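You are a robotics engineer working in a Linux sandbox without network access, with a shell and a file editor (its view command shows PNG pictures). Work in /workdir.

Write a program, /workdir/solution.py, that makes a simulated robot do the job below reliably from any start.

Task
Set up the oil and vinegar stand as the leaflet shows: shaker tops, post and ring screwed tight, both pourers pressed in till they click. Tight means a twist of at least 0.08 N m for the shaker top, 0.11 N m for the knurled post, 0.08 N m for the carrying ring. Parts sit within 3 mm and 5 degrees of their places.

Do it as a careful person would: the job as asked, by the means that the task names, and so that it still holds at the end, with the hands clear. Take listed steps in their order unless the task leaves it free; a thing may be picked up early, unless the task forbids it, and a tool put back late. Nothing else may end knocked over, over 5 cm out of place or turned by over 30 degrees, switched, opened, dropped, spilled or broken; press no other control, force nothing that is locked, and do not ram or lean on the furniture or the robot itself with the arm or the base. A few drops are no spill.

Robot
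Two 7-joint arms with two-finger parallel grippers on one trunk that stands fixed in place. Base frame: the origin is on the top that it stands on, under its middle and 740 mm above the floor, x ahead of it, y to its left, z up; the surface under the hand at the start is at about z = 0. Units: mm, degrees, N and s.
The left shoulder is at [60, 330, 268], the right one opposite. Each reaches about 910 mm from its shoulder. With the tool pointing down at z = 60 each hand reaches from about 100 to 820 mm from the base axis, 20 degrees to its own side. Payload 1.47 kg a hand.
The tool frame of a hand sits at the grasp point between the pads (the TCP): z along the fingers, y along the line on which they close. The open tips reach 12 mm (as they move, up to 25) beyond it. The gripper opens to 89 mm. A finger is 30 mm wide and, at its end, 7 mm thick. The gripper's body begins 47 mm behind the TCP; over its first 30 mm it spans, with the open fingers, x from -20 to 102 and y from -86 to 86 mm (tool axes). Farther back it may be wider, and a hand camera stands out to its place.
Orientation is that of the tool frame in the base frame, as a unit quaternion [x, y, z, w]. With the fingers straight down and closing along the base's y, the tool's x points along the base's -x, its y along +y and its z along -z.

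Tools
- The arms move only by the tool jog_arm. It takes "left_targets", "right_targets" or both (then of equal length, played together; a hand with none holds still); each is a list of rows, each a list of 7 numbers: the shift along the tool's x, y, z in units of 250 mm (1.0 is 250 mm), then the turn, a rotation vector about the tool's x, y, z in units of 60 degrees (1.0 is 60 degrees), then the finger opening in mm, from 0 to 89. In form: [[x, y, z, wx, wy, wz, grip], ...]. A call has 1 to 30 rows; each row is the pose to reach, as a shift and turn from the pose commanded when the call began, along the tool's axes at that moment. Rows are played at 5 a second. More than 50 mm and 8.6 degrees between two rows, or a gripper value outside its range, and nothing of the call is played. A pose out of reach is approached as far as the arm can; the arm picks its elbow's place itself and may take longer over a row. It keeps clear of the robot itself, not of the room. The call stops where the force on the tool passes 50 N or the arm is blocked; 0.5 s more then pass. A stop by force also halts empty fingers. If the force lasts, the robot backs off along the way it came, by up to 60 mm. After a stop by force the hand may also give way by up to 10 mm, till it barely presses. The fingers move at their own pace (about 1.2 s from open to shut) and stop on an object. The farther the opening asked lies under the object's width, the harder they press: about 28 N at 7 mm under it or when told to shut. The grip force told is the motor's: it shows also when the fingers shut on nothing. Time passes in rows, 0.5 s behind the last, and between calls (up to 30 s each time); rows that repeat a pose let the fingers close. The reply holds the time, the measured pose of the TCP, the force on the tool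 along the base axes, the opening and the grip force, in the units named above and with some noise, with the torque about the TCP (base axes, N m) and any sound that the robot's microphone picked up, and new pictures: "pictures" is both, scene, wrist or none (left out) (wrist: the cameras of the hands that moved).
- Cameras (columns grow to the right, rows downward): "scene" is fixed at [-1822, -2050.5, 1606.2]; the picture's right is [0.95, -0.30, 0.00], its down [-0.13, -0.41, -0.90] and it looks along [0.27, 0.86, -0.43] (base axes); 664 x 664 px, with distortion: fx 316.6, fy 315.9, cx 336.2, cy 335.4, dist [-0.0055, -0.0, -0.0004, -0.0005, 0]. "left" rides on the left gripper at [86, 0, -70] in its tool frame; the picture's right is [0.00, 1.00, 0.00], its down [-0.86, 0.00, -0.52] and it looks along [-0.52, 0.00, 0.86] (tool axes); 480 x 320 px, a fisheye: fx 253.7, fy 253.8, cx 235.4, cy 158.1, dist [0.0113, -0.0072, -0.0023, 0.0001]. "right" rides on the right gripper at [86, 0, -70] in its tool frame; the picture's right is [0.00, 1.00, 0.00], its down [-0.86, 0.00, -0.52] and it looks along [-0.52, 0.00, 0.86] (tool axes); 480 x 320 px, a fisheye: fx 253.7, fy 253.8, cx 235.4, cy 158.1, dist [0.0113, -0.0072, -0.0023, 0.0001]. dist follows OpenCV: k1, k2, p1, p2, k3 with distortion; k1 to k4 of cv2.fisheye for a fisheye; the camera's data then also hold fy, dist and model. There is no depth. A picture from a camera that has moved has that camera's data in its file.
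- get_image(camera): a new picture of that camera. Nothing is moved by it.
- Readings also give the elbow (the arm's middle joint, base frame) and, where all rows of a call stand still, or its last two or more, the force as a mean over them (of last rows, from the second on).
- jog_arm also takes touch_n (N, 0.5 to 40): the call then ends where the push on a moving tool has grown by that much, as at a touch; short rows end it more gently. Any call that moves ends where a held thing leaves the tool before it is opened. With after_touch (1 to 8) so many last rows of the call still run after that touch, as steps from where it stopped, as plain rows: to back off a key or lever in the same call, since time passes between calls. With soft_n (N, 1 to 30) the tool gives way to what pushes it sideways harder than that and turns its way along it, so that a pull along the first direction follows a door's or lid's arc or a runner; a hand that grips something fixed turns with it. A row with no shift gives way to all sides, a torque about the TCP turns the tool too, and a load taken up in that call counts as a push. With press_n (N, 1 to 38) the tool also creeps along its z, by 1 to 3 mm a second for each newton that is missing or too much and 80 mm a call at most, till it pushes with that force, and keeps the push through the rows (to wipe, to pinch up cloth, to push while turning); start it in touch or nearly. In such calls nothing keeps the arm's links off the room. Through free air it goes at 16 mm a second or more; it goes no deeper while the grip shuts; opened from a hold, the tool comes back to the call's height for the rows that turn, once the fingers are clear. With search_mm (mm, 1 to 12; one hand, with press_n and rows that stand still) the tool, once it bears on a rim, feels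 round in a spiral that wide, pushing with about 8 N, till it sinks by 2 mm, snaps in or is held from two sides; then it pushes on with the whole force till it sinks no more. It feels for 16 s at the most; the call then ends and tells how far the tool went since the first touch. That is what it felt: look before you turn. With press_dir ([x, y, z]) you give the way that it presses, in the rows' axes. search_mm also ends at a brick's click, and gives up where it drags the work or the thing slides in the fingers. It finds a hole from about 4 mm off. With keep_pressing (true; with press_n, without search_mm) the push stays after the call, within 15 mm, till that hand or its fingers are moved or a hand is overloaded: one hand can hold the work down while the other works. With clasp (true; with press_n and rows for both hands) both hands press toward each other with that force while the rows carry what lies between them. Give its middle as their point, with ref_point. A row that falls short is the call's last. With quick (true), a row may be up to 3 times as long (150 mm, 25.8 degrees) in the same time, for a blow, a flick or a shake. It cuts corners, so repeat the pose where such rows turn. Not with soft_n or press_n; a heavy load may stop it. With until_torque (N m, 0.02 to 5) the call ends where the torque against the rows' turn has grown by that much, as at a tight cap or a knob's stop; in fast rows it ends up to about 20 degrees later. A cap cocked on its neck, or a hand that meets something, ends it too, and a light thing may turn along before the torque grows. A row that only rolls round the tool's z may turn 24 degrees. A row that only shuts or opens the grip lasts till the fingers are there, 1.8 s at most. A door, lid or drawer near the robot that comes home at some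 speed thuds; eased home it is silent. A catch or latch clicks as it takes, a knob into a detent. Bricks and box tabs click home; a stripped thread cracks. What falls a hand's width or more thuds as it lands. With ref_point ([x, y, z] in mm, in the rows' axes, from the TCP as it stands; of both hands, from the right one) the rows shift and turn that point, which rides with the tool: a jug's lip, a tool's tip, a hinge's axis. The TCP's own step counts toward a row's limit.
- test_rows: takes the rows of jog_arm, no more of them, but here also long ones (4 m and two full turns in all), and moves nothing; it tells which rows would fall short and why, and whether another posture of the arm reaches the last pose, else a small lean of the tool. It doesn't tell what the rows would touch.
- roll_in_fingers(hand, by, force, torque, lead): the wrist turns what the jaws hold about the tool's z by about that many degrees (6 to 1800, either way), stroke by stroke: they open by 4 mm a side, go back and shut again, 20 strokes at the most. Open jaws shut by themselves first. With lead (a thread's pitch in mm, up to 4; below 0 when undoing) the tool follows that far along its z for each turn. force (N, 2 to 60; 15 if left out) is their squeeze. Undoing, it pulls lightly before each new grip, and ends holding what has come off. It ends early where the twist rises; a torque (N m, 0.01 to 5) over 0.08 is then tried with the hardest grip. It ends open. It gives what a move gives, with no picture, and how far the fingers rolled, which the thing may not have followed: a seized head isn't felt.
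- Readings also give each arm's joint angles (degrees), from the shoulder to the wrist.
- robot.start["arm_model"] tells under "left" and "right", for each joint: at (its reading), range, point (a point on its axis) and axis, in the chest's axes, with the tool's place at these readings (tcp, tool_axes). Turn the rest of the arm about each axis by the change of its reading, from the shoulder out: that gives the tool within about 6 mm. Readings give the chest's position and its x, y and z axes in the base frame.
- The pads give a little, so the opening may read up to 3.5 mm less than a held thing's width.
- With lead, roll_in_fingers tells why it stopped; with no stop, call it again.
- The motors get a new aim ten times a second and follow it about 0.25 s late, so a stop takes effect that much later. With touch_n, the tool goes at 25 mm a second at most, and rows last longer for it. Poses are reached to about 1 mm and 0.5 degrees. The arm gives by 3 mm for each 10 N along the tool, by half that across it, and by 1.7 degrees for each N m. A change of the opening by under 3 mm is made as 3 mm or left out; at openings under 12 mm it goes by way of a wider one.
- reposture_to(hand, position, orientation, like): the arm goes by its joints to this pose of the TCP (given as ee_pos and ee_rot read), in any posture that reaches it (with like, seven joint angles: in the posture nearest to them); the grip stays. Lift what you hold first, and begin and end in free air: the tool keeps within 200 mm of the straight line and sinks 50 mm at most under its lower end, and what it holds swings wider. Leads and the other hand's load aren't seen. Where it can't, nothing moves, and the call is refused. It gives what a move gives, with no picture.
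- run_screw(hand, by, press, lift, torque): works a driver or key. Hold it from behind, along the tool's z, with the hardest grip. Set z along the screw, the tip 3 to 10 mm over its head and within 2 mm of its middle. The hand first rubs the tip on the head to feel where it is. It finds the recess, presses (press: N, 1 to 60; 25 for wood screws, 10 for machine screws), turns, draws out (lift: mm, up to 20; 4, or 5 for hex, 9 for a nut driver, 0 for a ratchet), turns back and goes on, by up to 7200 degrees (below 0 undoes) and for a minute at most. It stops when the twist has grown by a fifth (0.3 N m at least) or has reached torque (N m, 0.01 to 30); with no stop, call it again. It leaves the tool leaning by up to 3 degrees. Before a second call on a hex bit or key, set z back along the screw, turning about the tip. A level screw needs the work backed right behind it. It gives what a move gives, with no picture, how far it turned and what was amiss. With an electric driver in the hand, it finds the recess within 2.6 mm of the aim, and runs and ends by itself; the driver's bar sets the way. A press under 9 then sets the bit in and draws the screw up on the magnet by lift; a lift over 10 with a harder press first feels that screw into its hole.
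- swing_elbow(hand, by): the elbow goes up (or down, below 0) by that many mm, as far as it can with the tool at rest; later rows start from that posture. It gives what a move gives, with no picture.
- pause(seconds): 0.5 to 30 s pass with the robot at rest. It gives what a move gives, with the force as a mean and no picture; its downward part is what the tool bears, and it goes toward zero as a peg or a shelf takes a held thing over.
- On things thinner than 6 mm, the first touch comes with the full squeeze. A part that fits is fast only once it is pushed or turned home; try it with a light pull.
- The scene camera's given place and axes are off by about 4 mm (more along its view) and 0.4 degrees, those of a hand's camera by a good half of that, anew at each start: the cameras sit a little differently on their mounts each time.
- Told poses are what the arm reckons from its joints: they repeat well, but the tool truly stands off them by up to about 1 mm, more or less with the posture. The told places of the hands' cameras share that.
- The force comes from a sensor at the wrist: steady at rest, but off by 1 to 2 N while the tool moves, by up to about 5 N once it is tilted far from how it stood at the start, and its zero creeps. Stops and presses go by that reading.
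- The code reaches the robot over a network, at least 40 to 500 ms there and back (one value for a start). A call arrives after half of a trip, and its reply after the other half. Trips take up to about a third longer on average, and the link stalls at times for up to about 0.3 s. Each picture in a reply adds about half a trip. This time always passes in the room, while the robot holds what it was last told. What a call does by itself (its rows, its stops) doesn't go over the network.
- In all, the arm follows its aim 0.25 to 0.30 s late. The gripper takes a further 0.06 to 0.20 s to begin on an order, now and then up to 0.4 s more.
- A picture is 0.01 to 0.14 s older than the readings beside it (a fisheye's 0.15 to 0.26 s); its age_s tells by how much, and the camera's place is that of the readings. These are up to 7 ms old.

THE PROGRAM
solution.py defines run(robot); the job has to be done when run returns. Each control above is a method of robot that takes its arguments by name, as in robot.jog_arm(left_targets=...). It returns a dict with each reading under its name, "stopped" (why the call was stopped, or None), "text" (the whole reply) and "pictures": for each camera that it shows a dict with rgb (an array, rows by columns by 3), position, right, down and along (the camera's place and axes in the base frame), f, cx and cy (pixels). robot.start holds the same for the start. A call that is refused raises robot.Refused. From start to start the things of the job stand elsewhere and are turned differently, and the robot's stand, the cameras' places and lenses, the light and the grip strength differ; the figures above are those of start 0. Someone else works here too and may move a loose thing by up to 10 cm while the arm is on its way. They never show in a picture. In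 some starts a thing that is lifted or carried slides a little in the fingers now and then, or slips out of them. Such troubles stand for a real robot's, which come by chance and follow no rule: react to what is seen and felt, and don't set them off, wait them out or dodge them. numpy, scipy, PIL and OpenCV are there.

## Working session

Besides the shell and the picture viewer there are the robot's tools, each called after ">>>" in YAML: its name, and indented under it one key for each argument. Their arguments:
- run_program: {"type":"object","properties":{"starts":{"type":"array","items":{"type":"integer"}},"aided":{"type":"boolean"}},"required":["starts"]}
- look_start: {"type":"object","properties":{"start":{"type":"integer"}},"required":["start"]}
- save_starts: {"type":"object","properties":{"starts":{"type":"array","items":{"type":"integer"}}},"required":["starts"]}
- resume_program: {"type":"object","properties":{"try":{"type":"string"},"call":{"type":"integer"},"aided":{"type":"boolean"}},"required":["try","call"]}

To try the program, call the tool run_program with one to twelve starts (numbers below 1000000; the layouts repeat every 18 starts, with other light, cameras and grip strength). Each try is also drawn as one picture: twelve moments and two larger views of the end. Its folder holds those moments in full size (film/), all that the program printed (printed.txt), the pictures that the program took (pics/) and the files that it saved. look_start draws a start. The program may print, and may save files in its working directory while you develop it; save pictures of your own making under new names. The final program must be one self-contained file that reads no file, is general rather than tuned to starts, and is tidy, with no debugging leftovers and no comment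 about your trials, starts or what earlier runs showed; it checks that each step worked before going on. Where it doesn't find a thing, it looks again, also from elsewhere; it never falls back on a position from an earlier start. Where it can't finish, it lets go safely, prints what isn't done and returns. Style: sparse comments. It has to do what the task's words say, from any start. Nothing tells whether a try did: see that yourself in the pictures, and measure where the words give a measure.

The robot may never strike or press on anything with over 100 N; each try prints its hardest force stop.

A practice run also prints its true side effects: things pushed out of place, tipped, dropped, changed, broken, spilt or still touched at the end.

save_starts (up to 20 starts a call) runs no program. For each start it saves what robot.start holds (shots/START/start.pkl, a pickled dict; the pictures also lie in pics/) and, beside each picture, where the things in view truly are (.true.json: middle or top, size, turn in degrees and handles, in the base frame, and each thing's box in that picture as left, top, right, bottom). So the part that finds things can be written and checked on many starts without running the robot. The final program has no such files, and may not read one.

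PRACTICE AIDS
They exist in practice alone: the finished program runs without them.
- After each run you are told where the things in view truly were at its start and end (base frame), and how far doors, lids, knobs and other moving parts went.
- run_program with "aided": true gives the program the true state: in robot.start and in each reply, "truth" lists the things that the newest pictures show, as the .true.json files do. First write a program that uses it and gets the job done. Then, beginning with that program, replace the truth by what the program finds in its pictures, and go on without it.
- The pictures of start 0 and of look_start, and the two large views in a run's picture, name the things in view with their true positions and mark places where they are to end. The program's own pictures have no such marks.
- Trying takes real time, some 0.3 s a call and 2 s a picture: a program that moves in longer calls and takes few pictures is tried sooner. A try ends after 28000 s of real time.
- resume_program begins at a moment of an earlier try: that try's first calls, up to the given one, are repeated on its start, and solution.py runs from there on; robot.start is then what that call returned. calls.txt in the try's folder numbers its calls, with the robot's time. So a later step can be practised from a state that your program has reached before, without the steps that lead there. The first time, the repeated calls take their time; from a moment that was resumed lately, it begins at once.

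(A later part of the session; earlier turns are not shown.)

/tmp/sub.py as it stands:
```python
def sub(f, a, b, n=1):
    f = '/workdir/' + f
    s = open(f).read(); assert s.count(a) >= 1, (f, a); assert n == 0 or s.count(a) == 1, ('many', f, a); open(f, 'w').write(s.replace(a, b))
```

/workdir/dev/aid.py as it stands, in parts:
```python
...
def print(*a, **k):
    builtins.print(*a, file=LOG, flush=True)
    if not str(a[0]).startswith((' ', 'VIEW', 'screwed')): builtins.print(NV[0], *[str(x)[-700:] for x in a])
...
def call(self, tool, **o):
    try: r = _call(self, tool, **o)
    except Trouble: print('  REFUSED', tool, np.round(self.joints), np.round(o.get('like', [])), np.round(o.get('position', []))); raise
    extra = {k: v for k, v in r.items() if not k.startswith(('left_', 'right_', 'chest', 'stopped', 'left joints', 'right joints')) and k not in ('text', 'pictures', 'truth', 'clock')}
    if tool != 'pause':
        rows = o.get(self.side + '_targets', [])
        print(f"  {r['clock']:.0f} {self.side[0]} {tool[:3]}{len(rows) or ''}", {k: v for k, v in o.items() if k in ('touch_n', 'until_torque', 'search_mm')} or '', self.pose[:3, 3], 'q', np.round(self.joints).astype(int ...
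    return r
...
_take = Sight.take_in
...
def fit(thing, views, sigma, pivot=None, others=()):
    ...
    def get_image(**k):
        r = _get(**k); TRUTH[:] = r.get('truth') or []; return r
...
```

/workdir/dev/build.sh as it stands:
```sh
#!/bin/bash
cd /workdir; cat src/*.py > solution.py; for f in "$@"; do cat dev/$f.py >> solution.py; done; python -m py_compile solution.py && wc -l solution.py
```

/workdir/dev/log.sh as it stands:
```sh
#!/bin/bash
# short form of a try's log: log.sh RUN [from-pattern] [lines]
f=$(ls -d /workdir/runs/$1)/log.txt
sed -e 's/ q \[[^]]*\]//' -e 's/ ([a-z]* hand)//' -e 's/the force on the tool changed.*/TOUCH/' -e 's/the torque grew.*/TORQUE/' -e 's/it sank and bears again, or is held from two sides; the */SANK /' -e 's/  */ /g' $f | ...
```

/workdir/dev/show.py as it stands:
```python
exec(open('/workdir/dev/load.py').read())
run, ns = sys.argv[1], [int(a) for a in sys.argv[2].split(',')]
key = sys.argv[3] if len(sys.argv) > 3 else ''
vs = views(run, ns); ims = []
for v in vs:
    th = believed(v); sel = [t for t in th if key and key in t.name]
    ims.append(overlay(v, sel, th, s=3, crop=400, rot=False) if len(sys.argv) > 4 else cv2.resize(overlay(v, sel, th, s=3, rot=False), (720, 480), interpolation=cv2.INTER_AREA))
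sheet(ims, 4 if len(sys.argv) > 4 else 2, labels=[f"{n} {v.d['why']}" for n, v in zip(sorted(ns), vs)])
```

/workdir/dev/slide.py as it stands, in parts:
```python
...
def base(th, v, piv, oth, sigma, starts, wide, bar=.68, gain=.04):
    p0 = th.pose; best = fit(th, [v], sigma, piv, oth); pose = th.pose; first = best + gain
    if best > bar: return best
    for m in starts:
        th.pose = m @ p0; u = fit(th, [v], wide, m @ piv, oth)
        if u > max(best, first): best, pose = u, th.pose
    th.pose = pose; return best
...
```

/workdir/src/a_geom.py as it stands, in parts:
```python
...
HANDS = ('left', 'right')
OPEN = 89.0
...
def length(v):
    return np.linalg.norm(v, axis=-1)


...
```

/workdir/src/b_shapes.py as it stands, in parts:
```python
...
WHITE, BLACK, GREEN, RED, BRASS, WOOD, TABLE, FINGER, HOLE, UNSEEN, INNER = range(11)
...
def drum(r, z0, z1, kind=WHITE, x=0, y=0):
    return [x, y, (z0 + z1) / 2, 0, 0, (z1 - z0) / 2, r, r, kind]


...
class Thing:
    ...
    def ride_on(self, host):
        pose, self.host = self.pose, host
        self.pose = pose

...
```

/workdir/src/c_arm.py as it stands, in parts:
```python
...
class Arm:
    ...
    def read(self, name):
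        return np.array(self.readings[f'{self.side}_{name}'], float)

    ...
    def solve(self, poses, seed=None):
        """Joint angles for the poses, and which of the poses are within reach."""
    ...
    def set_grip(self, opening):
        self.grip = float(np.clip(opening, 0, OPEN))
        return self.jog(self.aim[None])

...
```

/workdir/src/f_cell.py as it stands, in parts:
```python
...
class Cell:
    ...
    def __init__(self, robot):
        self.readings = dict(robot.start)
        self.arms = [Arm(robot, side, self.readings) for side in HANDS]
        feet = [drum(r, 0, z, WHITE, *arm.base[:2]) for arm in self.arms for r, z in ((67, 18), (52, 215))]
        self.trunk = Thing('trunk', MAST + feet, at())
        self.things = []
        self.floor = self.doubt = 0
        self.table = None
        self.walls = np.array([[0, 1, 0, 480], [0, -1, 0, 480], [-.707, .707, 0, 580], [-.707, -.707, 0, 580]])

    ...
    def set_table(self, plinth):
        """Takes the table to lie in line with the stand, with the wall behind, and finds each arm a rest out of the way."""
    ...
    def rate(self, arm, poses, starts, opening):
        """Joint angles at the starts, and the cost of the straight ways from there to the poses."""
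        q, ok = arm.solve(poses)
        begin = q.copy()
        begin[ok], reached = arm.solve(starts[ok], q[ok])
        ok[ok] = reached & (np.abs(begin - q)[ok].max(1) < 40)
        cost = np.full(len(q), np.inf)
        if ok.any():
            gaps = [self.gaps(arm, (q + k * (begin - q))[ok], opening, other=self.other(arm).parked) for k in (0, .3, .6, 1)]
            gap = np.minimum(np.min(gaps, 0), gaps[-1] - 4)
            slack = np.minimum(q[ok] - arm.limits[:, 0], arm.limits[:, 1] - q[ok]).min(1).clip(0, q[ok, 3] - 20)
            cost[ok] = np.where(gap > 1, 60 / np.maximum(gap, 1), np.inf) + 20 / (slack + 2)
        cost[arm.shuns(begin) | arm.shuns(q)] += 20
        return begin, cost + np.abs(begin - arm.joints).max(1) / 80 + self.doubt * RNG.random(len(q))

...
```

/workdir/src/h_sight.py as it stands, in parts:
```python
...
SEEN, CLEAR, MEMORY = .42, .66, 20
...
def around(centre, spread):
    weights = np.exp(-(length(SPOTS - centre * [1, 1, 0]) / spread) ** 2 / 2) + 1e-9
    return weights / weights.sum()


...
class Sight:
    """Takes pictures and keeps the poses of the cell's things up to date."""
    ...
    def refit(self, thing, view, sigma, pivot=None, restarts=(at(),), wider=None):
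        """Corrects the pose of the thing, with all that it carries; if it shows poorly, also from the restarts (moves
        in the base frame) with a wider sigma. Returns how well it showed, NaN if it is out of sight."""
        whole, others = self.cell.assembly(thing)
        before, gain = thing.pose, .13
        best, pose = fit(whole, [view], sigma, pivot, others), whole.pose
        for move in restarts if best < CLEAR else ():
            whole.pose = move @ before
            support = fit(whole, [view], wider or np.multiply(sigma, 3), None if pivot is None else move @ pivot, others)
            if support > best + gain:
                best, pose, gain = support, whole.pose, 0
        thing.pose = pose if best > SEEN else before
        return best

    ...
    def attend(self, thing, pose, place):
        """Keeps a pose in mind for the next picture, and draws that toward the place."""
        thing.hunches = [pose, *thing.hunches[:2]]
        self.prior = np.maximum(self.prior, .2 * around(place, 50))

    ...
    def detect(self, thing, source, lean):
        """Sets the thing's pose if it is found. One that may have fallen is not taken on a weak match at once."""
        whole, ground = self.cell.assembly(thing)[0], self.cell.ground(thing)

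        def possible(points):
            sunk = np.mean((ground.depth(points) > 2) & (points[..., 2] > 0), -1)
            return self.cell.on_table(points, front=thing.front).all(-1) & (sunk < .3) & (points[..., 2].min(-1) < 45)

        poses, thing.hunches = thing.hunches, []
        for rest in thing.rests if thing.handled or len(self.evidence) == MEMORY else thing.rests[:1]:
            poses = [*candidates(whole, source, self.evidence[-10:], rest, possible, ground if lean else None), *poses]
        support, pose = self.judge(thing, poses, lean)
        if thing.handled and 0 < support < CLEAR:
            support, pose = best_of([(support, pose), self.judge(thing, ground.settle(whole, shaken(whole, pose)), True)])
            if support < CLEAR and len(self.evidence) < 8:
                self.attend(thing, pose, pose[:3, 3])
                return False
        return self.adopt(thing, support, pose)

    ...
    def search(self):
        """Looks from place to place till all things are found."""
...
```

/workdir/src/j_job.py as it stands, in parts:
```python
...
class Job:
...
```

```bash
cd /workdir && grep -h "found " runs/03[3-5]_*/log.txt | grep -v "not found" | python -c "
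import sys,re,collections
S=collections.defaultdict(list)
for l in sys.stdin:
    m=re.search(r'found (.*?) (\d+) \[([\d.]+)',l); S[m[1]].append(float(m[3]))
for k in S: print(k, sorted(S[k]))
"; export OMP_NUM_THREADS=1; python dev/show.py 035_start16 2,3,4,5 'r'
```

```text
Traceback (most recent call last):
  File "<string>", line 5, in <module>
    m=re.search(r'found (.*?) (\d+) \[([\d.]+)',l); S[m[1]].append(float(m[3]))
                                                      ~^^^
TypeError: 'NoneType' object is not subscriptable
```

View /tmp/m.png

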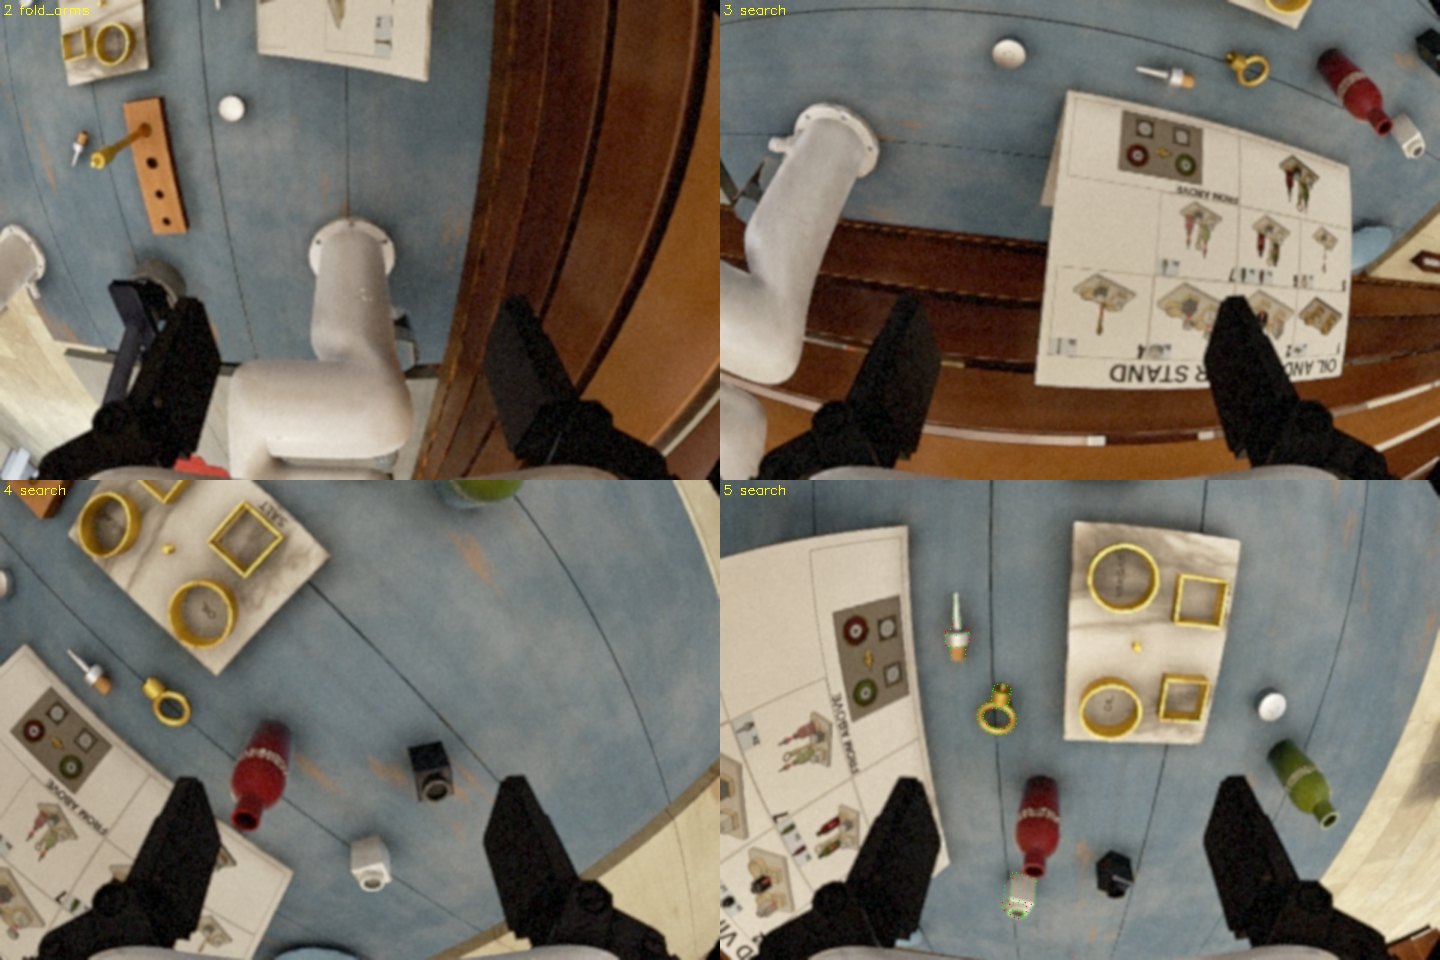

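```bash
cd /workdir && grep -h "found " runs/03[3-5]_*/log.txt | python -c "
import sys,re,collections
S=collections.defaultdict(list)
for l in sys.stdin:
    m=re.search(r'found (.*?) (\d+) \[([\d.]+)',l)
    if m: S[m[1]].append(int(100*float(m[3])))
for k in S: print(k, *sorted(S[k]))
"; dev/log.sh 035_start8 "VIEW 14" 16 | cut -c1-150;  dev/log.sh 035_start16 "VIEW 17" 26 | cut -c1-150
```

```text
plinth 77 78 85 85 88 88 88 89 91 92 92 92 93 94 94 95 95 96
oil bottle 57 59 66 66 68 68 71 74 74 74 74 75 76 78 79 81 84 86
vinegar bottle 41 51 53 65 68 68 69 70 71 71 71 72 75 76 76 77 78 79 80 81 82 83 86 90
salt shaker 52 57 57 60 60 62 63 68 71 73 76 80 80 82 83 83 86 92 93
pepper shaker 52 53 56 57 57 63 64 68 70 73 76 80 81 81 82 84 84 85 85 86 86 87 90 90 91 92
pourer 69 73 73 73 76 76 77 77 78 78 78 78 78 79 79 80 80 80 80 81 81 81 81 82 83 83 83 84 84 85 86 86 87 87 89 89 91 94 94 95
leaflet 74 79 82 83 83 84 84 85 85 87 87 88 89 91 93 96 99 100
block 60 65 78 82 82 82 86 86 86 87 88 88 92 93 94 96 96 97
knurled post 71 80 81 82 84 85 86 88 88 89 89 90 90 90 90 91 91 92 92 92
carrying ring 72 79 80 80 80 82 83 83 83 84 86 87 88 89 89 89 90 91 92
shaker top 61 64 65 65 73 75 75 77 79 81 82 82 82 84 84 85 86 86 86 87 88 88 89 89 89 89 90 91 91 91 91 91 91 92 92 92 93 93 95 96
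VIEW 14 bring_over right cpu 12
 fit shaker top 0.55 moved [0.2 0.3 0.5] [ 1.9 -0.5 -0. ] truth [193.0, -26.0, 110.0] -7.0 0 err [-0.3 0.5 -0.2]
 fit shaker top 0.45 moved [ 0. -0.6 1.3] [-3.8 1. 0. ] truth [193.0, -26.0, 110.0] -7.0 0 err [ 1.9 8.1 -2.4]
 fit shaker top 0.46 moved [-1.5 -6.5 -0.8] [-1.9 0.5 0. ] truth [193.0, -26.0, 110.0] -7.0 0 err [ 0.3 1.9 -12.6]
 fit shaker top 0.61 moved [-0.8 -3.6 -6.7] [11.8 -3.2 -0. ] truth [193.0, -26.0, 110.0] -7.0 0 err [ -1.6 -4.8 -10.7]
 fit shaker top 0.32 moved [1.4 4.8 6.8] [-4.9 1.4 0. ] truth [193.0, -26.0, 110.0] -7.0 0 err [ 1.3 5.9 -5. ]
 fit shaker top 0.68 moved [ 1. 3. -8.1] [11.5 -3.1 -0. ] truth [193.0, -26.0, 110.0] -7.0 0 err [ -1.9 -5.9 -12.1]
 fit shaker top 0.65 moved [ 0.7 1.9 -1.4] [10.9 -2.9 -0. ] truth [193.0, -26.0, 110.0] -7.0 0 err [ -2.2 -6.9 -13.3]
 fit plinth 0.79 moved [ 0.9 0.9 -0.4] [0. 0. 0.1] truth [251.0, -32.0, 20.0] -45.0 0 err [ 0.5 0.4 18.1]
 fit salt shaker 0.81 moved [ 0.6 -0.3 0. ] [0. 0. 0.9] truth [194.0, -25.0, 49.0] 136.0 0 err [ 0.4 -0.1 -0.4]
 142 r jog3 [197.8 -13.1 126.1] w 32.4 F [-0.4 -0.5 0.3] Tz 0.01 
 144 r jog2 {'touch_n': 7} [197.6 -12.7 118.8] w 32.4 F [-0.1 -0.3 0.2] Tz 0.01 
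 147 r jog13 {'touch_n': 5} [197.5 -12.6 102.5] w 32.4 F [-1. -1.3 4.3] Tz 0.01 
the shaker top met no seat
 151 r jog1 [197.4 -12.7 125.8] w 32.4 F [-0.2 -0.2 0.1] Tz 0.01 
 152 r rep [190.5 -11.5 157.8] w 32.4 F [0.1 0.1 0.1] Tz 0.00 
VIEW 17 check_seated left cpu 13
 fit plinth 0.79 moved [-0.5 0.5 -0.4] [0. 0. 0.1] truth [450.0, -5.0, 20.0] -180.0 0 err [-0.2 0.5 22.1]
 fit shaker top 0.81 moved [-0.1 0. -0.1] [-0.5 -0.1 -0. ] truth [495.0, 31.0, 77.0] 146.0 0 err [-0. 0.7 -1.1]
screwed shaker top 550.5122156070181
lose shaker top in plan_grasp [ -33.7 -333. 8.3] truth [495.0, 31.0, 77.0] 146.0 0 err [-528.7 -364. -68.7]
no way to take hold of the shaker top
 238 l jog1 [495.9 30.5 156.2] w 88.4 F [-0.2 0.1 0.3] Tz -0.01 
 241 l rep [316. -58.7 222.1] w 88.4 F [-0.1 0.1 0.3] Tz -0.01 
 243 l rep [131. -59.2 276.6] w 88.4 F [ 0.1 -0.3 0.2] Tz 0.01 
 cal 0.68 [ 1.2 -1.6 -0.1]
VIEW 18 search left cpu 25
 247 r jog1 [ 424. -329.8 487.3] w 88.8 F [-0.1 -0.1 0.3] Tz 0.00 
 250 l rep [358. 60. 349.1] w 88.4 F [-0.4 -0.2 0.1] Tz 0.01 
 252 l rep [449.2 292.4 420.7] w 88.4 F [0.1 0.2 0.2] Tz -0.01 
 255 l rep [376. 511.8 487.2] w 88.4 F [0. 0.1 0.2] Tz 0.00 
no free way for the right arm
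 267 r rep [ 305.8 -127.7 554. ] w 88.8 F [0. 0. 0.5] Tz 0.00 
 269 r rep [103.2 -69.2 627.6] w 88.8 F [0.2 0.1 0.3] Tz 0.00 
 272 r rep [ 31.1 -72.1 659.4] w 88.8 F [-0.1 -0.2 0.1] Tz -0.01 
 274 r rep [ -1.7 -87.9 793.9] w 88.8 F [ 0.4 -0.1 0.1] Tz 0.03 
 277 r rep [-125.7 -93.9 662.8] w 88.8 F [0.1 0. 0.2] Tz 0.01 
 279 r rep [-170. -149.8 448.4] w 88.8 F [ 0. -0.1 0.1] Tz 0.00 
 281 r rep [-108.6 -239.4 217.1] w 88.8 F [-0.1 -0.1 0.4] Tz 0.00 
VIEW 19 search right cpu 32
no free way for the right arm
 295 r rep [-239.2 -133.7 482.3] w 88.8 F [0. 0.1 0.2] Tz 0.00 
```

```bash
cd /workdir && export OMP_NUM_THREADS=1; cat > /tmp/e.py <<'EOF'
exec(open('/tmp/sub.py').read())
sub('src/h_sight.py', '''            if support < CLEAR and len(self.evidence) < 8:
                self.attend(thing, pose, pose[:3, 3])
                return False
''', '''        if 0 < support < CLEAR - .015 * (len(self.evidence) - 2):
            self.attend(thing, pose, pose[:3, 3])
            return False
''')
sub('src/h_sight.py', "One that may have fallen is not taken on a weak match at once.", "A weak match counts only after more pictures.")
sub('src/h_sight.py', '''        before, gain = thing.pose, .13
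        best, pose = fit(whole, [view], sigma, pivot, others), whole.pose
''', '''        before, best = thing.pose, fit(whole, [view], sigma, pivot, others)
        merit, pose, middle = best, whole.pose, whole.middle
''')
sub('src/h_sight.py', '''            if support > best + gain:
                best, pose, gain = support, whole.pose, 0
''', '''            penalty = .05 + .01 * min(length(whole.middle - middle), 20)
            if support - penalty > merit:
                best, merit, pose = support, support - penalty, whole.pose
''')
sub('src/h_sight.py', "            q, ok = arm.solve(poses)\n", "            q, ok = arm.solve(poses)\n            ok &= places[:, 0] > 100\n")
sub('src/f_cell.py', "        feet = [drum(r, 0, z, WHITE, *arm.base[:2]) for arm in self.arms for r, z in ((67, 18), (52, 215))]\n", "        feet = [drum(r, 0, z, WHITE, arm.base[0] + x, arm.base[1])\n                for arm in self.arms for x, r, z in ((0, 67, 18), (0, 52, 215), (-80, 26, 70))]\n")
EOF
python /tmp/e.py; dev/build.sh aid; python dev/restudy.py 035 034_start0 034_start2 | cut -c1-220; cat dev/truthpose.py | head -3; grep -n "" runs/032_start4/calls.txt | sed -n '1,3p;150,200p' | cut -c1-110 | awk 'NR<4 || /left the tool|get_image/'; grep -n "VIEW 2[0-9]" runs/032_start4/log.txt | tr '\n' ' '
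```

```text
1761 solution.py
035_start10 5 6s plinth@2:2 leaflet@4:2 block@2:2 bottle@2:3 bottle@2:2 shaker@3:1 shaker@4:5 post@3:2 ring@3:3 pourer@3:2 pourer@5:2 top@5:1 top@5:2
035_start14 6 8s plinth@2:2 leaflet@5:2 block@4:2 bottle@2:2 bottle@2:1 shaker@2:3 shaker@2:0 post@5:1 ring@5:3 pourer@3:1 pourer@5:3 top@5:2 top@6:1
035_start15 4 5s plinth@2:0 leaflet@3:1 block@2:4 bottle@2:1 bottle@2:0 shaker@2:2 pepper shaker MISSING post@2:1 ring@4:1 pourer@4:2 pourer@4:3 top@4:1 top@4:1
035_start16 6 11s plinth@2:1 leaflet@4:2 block@2:1 bottle@6:0 bottle@4:1 shaker@4:3 shaker@5:0 post@2:1 ring@4:1 pourer@4:1 pourer@4:1 top@4:0 top@6:1
035_start5 4 7s plinth@2:1 leaflet@4:1 block@4:2 oil bottle MISSING bottle@2:1 shaker@4:2 shaker@2:1 post@4:2 ring@4:2 pourer@4:3 pourer@4:2 top@4:1 top@4:2
035_start8 5 5s plinth@2:1 leaflet@5:2 block@2:6 bottle@2:3 bottle@2:1 shaker@2:2 shaker@2:3 post@2:2 ring@2:3 pourer@4:2 pourer@4:2 top@4:1 top@4:1
034_start0 4 5s plinth@2:1 leaflet@4:3 block@2:21!!! bottle@2:4 bottle@2:1 shaker@2:2 shaker@3:1 post@3:2 ring@3:2 pourer@2:2 pourer MISSING shaker top MISSING shaker top MISSING
034_start2 9 11s plinth@2:2 leaflet@6:3 block@2:3 bottle@4:2 bottle@6:1 shaker@3:2 shaker@9:5 post@2:3 ring@3:2 pourer@3:2 pourer@3:0 top@3:2 top@3:2
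def true_pose(t):
    c, name = np.array(t['centre'], float), t['name']
    if 'leaflet' in name: return at(c[0], c[1], 0) @ rot_z(t['yaw']) @ Leaflet.rests[0]
1:1 1.4 s jog_arm
2:2 2.2 s jog_arm
3:3 4.5 s reposture_to
150:150 257.8 s get_image
154:154 261.9 s get_image
165:165 277.2 s get_image
168:168 280.0 s get_image
172:172 284.6 s get_image
181:181 297.2 s get_image
190:190 324.2 s get_image
196:196 334.1 s get_image
199:199 338.3 s get_image
102:VIEW 20 bring_over left cpu 16 112:VIEW 21 check_seated left cpu 16 118:VIEW 22 pick left cpu 38 130:VIEW 23 bring_over left cpu 38 148:VIEW 24 pick left cpu 61 158:VIEW 25 bring_over left cpu 61 172:VIEW 26 pick right cpu 62 180:VIEW 27 pick right cpu 62 194:VIEW 28 search right cpu 63 196:VIEW 29 search right cpu 63 
```

```bash
cd /workdir && cat > dev/mkresume.py <<'EOF'
# mkresume.py RUN VIEW : writes dev/resume.py, which starts from what was believed at that view
import pickle, sys, numpy as np
run, n = sys.argv[1], int(sys.argv[2])
d = pickle.load(open(f'/workdir/runs/{run}/v{n:03d}.pkl', 'rb'))
state = [(name, None if P is None else P.round(3).tolist(), h) for name, P, h in d['things']]
open('/workdir/dev/resume.py', 'w').write(f'''
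STATE = {state!r}
def fold_arms(self):
    cell = self.cell
    for t, (n, P, h) in zip(cell.things, STATE): t.pose = None if P is None else np.array(P)
    for t, (n, P, h) in zip(cell.things, STATE):
        if h and P: t.ride_on(t.base); t.home = True
        if not P: t.handled = True
    cell.set_table(cell.things[0].pose)
    self.sight.prior = around(np.array({sys.argv[3]}), 100)
    self.parts = self.parts[:{sys.argv[4]}]
Job.fold_arms = fold_arms
''')
calls = [l.split() for l in open(f'/workdir/runs/{run}/calls.txt')]
print([c for c in calls if c[-1] == 'get_image'][n - 1], [(n, h) for n, P, h in state], [t for t in d['truth'] if 'top' in t['name']])
EOF
python dev/mkresume.py 032_start4 28 "[388,-401,0]" 4; dev/build.sh aid resume; sed -n 222,236p runs/032_start4/calls.txt | tr '\n' ';'
```

```text
['165', '277.2', 's', 'get_image'] [('plinth', None), ('leaflet', None), ('block', None), ('oil bottle', None), ('vinegar bottle', None), ('salt shaker', 'plinth'), ('pepper shaker', 'plinth'), ('knurled post', None), ('carrying ring', None), ('pourer', None), ('pourer', None), ('shaker top', None), ('shaker top', None)] [{'name': 'shaker top', 'centre': [388.0, -401.0, 9.0], 'size': [33.0, 33.0, 17.0], 'yaw': -159.0, 'tilt': 180, 'foot_top_z': [0.0, 17.0]}, {'name': 'shaker top', 'centre': [512.0, -113.0, 9.0], 'size': [33.0, 33.0, 17.0], 'yaw': 52.0, 'tilt': 0, 'foot_top_z': [0.0, 17.0]}]
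1773 solution.py
222 406.9 s jog_arm;223 408.7 s pause;224 410.5 s pause;225 411.6 s jog_arm;226 415.5 s reposture_to;227 419.4 s reposture_to;228 420.7 s pause;229 421.0 s get_image;230 422.4 s jog_arm;231 425.1 s jog_arm;232 427.2 s jog_arm;233 433.2 s jog_arm;234 439.2 s jog_arm;235 445.2 s jog_arm;236 447.0 s jog_arm;
```

>>> resume_program:
  try: "032_start4"
  call: 164
  aided: true

```text
start 4: the program ran to its end; ended at 278 s after 0 calls; force stops 0; side effects: none; picture: runs/036_start4/film.png
truly, at the start (base frame, mm): salt shaker middle [126.0, -180.0, 29.0], turned -56.0 degrees; pepper shaker middle [248.0, 88.0, 29.0], turned 19.0 degrees; oil bottle middle [264.0, 231.0, 58.0], turned -8.0 degrees; vinegar bottle middle [118.0, 135.0, 58.0], turned -6.0 degrees; shaker top middle [123.0, 3.0, 9.0], turned 1.0 degrees; shaker top middle [512.0, -113.0, 9.0], turned 52.0 degrees; knurled post middle [403.0, -184.0, 75.0], turned -45.0 degrees; carrying ring middle [378.0, -11.0, 7.0], turned 94.0 degrees; pourer middle [368.0, -299.0, 11.0], turned -77.0 degrees; pourer middle [624.0, -311.0, 11.0], turned -46.0 degrees; leaflet middle [550.0, 81.0, 133.0], turned -50.0 degrees; fittings block middle [446.0, -226.0, 10.0], turned -45.0 degrees; marble plinth middle [251.0, -102.0, 20.0], turned -45.0 degrees
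truly, at the end (base frame, mm): salt shaker middle [194.0, -95.0, 49.0], turned -45.0 degrees; pepper shaker middle [257.0, -160.0, 49.0], turned -45.0 degrees; oil bottle middle [264.0, 231.0, 58.0], turned -8.0 degrees; vinegar bottle middle [118.0, 135.0, 58.0], turned -6.0 degrees; shaker top middle [387.0, -401.0, 9.0], turned -165.0 degrees; shaker top middle [512.0, -113.0, 9.0], turned 52.0 degrees; knurled post middle [403.0, -184.0, 75.0], turned -45.0 degrees; carrying ring middle [378.0, -11.0, 7.0], turned 94.0 degrees; pourer middle [368.0, -299.0, 11.0], turned -77.0 degrees; pourer middle [624.0, -311.0, 11.0], turned -46.0 degrees; fittings block middle [446.0, -226.0, 10.0], turned -45.0 degrees; leaflet middle [550.0, 81.0, 133.0], turned -50.0 degrees
0 Traceback (most recent call last):
  File "solution.py", line 1752, in run
    try: _run(robot)
         ~~~~^^^^^^^
  File "solution.py", line 1662, in run
    Job(robot).run()
    ~~~^^^^^^^
  File "solution.py", line 1339, in __init__
    self.sight = Sight(self.cell)
                 ~~~~~^^^^^^^^^^^
  File "solution.py", line 1125, in __init__
    self.told = {arm: inv(arm.pose) @ told_pose(cell.readings['pictures'][arm.side]) for arm in cell.arms}
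                                                ~~~~~~~~~~~~~~~~~~~~~~~~~^^^^^^^^^^
KeyError: 'left'

0 cpu 0.12761692700000005
```

```bash
cd /workdir && python - <<'EOF'
s = open('dev/mkresume.py').read()
s = s.replace("Job.fold_arms = fold_arms\n", """Job.fold_arms = fold_arms
_run2 = run
def run(robot):
    robot.start['pictures'] = dict((s, robot.get_image(camera=s)['pictures'][s]) for s in HANDS)
    _run2(robot)
_take2 = Sight.take_in
def take_in2(self, arm, p):
    if arm not in self.mounts and arm.width < OPEN - 1:
        arm.set_grip(OPEN); arm.call('pause', seconds=.5); p = arm.robot.get_image(camera=arm.side)['pictures'][arm.side]
    return _take(self, arm, p) if arm not in self.mounts else None
_init = Sight.__init__
def init(self, cell):
    Sight.take_in = take_in2; _init(self, cell); Sight.take_in = _take2
Sight.__init__ = init
""")
open('dev/mkresume.py', 'w').write(s)
EOF
python dev/mkresume.py 032_start4 28 "[388,-401,0]" 4 | cut -c1-60; dev/build.sh aid resume
```

```text
['165', '277.2', 's', 'get_image'] [('plinth', None), ('leaf
1786 solution.py
```

>>> resume_program:
  try: "032_start4"
  call: 164
  aided: true

```text
start 4: the program ran to its end; ended at 281 s after 5 calls; force stops 0; side effects: none; picture: runs/037_start4/film.png
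truly, at the start (base frame, mm): salt shaker middle [126.0, -180.0, 29.0], turned -56.0 degrees; pepper shaker middle [248.0, 88.0, 29.0], turned 19.0 degrees; oil bottle middle [264.0, 231.0, 58.0], turned -8.0 degrees; vinegar bottle middle [118.0, 135.0, 58.0], turned -6.0 degrees; shaker top middle [123.0, 3.0, 9.0], turned 1.0 degrees; shaker top middle [512.0, -113.0, 9.0], turned 52.0 degrees; knurled post middle [403.0, -184.0, 75.0], turned -45.0 degrees; carrying ring middle [378.0, -11.0, 7.0], turned 94.0 degrees; pourer middle [368.0, -299.0, 11.0], turned -77.0 degrees; pourer middle [624.0, -311.0, 11.0], turned -46.0 degrees; leaflet middle [550.0, 81.0, 133.0], turned -50.0 degrees; fittings block middle [446.0, -226.0, 10.0], turned -45.0 degrees; marble plinth middle [251.0, -102.0, 20.0], turned -45.0 degrees
truly, at the end (base frame, mm): salt shaker middle [194.0, -95.0, 49.0], turned -45.0 degrees; pepper shaker middle [257.0, -160.0, 49.0], turned -45.0 degrees; oil bottle middle [264.0, 231.0, 58.0], turned -8.0 degrees; vinegar bottle middle [118.0, 135.0, 58.0], turned -6.0 degrees; shaker top middle [387.0, -401.0, 9.0], turned -165.0 degrees; shaker top middle [512.0, -113.0, 9.0], turned 52.0 degrees; knurled post middle [403.0, -184.0, 75.0], turned -45.0 degrees; carrying ring middle [378.0, -11.0, 7.0], turned 94.0 degrees; pourer middle [368.0, -299.0, 11.0], turned -77.0 degrees; pourer middle [624.0, -311.0, 11.0], turned -46.0 degrees; fittings block middle [446.0, -226.0, 10.0], turned -45.0 degrees; leaflet middle [550.0, 81.0, 133.0], turned -50.0 degrees
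0 Traceback (most recent call last):
  File "solution.py", line 1752, in run
    try: _run(robot)
         ~~~~^^^^^^^
  File "solution.py", line 1662, in run
    Job(robot).run()
    ~~~^^^^^^^
  File "solution.py", line 1339, in __init__
    self.sight = Sight(self.cell)
                 ~~~~~^^^^^^^^^^^
  File "solution.py", line 1785, in init
    Sight.take_in = take_in2; _init(self, cell); Sight.take_in = _take2
                              ~~~~~^^^^^^^^^^^^
  File "solution.py", line 1129, in __init__
    self.take_in(arm, cell.readings['pictures'][arm.side])
                      ~~~~~~~~~~~~~~~~~~~~~~~~~^^^^^^^^^^
KeyError: 'right'

0 cpu 0.06716034599999998
```

```bash
cd /workdir && python - <<'EOF'
s = open('dev/mkresume.py').read()
a, b = s.index("_run2 = run"), s.index("''')")
s = s[:a] + """_run2 = run
def run(robot):
    row = [[0, 0, 0, 0, 0, 0, 89]]
    robot.jog_arm(left_targets=row, right_targets=row, pictures='none')
    robot.start.update(robot.pause(seconds=1))
    robot.start['pictures'] = dict((s, robot.get_image(camera=s)['pictures'][s]) for s in HANDS)
    _run2(robot)
""" + s[b:]
open('dev/mkresume.py', 'w').write(s)
EOF
python dev/mkresume.py 032_start4 28 "[388,-401,0]" 4 | cut -c1-60; dev/build.sh aid resume
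```

```text
['165', '277.2', 's', 'get_image'] [('plinth', None), ('leaf
1780 solution.py
```

>>> resume_program:
  try: "032_start4"
  call: 164
  aided: true

```text
start 4: the program ran to its end; ended at 615 s after 217 calls; force stops 0; side effects: none; picture: runs/038_start4/film.png
truly, at the start (base frame, mm): salt shaker middle [126.0, -180.0, 29.0], turned -56.0 degrees; pepper shaker middle [248.0, 88.0, 29.0], turned 19.0 degrees; oil bottle middle [264.0, 231.0, 58.0], turned -8.0 degrees; vinegar bottle middle [118.0, 135.0, 58.0], turned -6.0 degrees; shaker top middle [123.0, 3.0, 9.0], turned 1.0 degrees; shaker top middle [512.0, -113.0, 9.0], turned 52.0 degrees; knurled post middle [403.0, -184.0, 75.0], turned -45.0 degrees; carrying ring middle [378.0, -11.0, 7.0], turned 94.0 degrees; pourer middle [368.0, -299.0, 11.0], turned -77.0 degrees; pourer middle [624.0, -311.0, 11.0], turned -46.0 degrees; leaflet middle [550.0, 81.0, 133.0], turned -50.0 degrees; fittings block middle [446.0, -226.0, 10.0], turned -45.0 degrees; marble plinth middle [251.0, -102.0, 20.0], turned -45.0 degrees
truly, at the end (base frame, mm): salt shaker middle [194.0, -96.0, 49.0], turned -45.0 degrees; pepper shaker middle [257.0, -160.0, 49.0], turned -45.0 degrees; oil bottle middle [264.0, 231.0, 58.0], turned -8.0 degrees; vinegar bottle middle [118.0, 135.0, 58.0], turned -6.0 degrees; shaker top middle [194.0, -96.0, 77.0], turned -105.0 degrees; shaker top middle [257.0, -160.0, 77.0], turned -129.0 degrees; knurled post middle [403.0, -184.0, 75.0], turned -45.0 degrees; carrying ring middle [378.0, -11.0, 7.0], turned 94.0 degrees; pourer middle [368.0, -299.0, 11.0], turned -77.0 degrees; pourer middle [624.0, -311.0, 11.0], turned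 -46.0 degrees
2 refound shaker top 2 0.73 [ 388.9 -399.8    8.6] 180.0 truth [387.0, -401.0, 9.0] -165.0 180 err [ 1.9  1.2 -0.4]
6 lose shaker top in pick [ 505.  -403.6   16.5] truth [507.0, -391.0, 9.0] 3.0 180 err [ -2.  -12.6   7.5]
6 the shaker top is not where it was
8 refound shaker top 2 0.7 [ 506.1 -384.     8.3] 0.0 truth [507.0, -385.0, 9.0] 3.0 180 err [-0.9  1.  -0.7]
15 lose shaker top in pick [ 408.9 -443.1   16.5] truth [420.0, -437.0, 9.0] -48.0 180 err [-11.1  -6.1   7.5]
15 the shaker top is not where it was
17 refound shaker top 2 0.77 [ 425.5 -432.2    8.3] 0.0 truth [424.0, -432.0, 9.0] -48.0 180 err [ 1.5 -0.2 -0.7]
32 The stand is set up.
32 cpu 31.440301116
```

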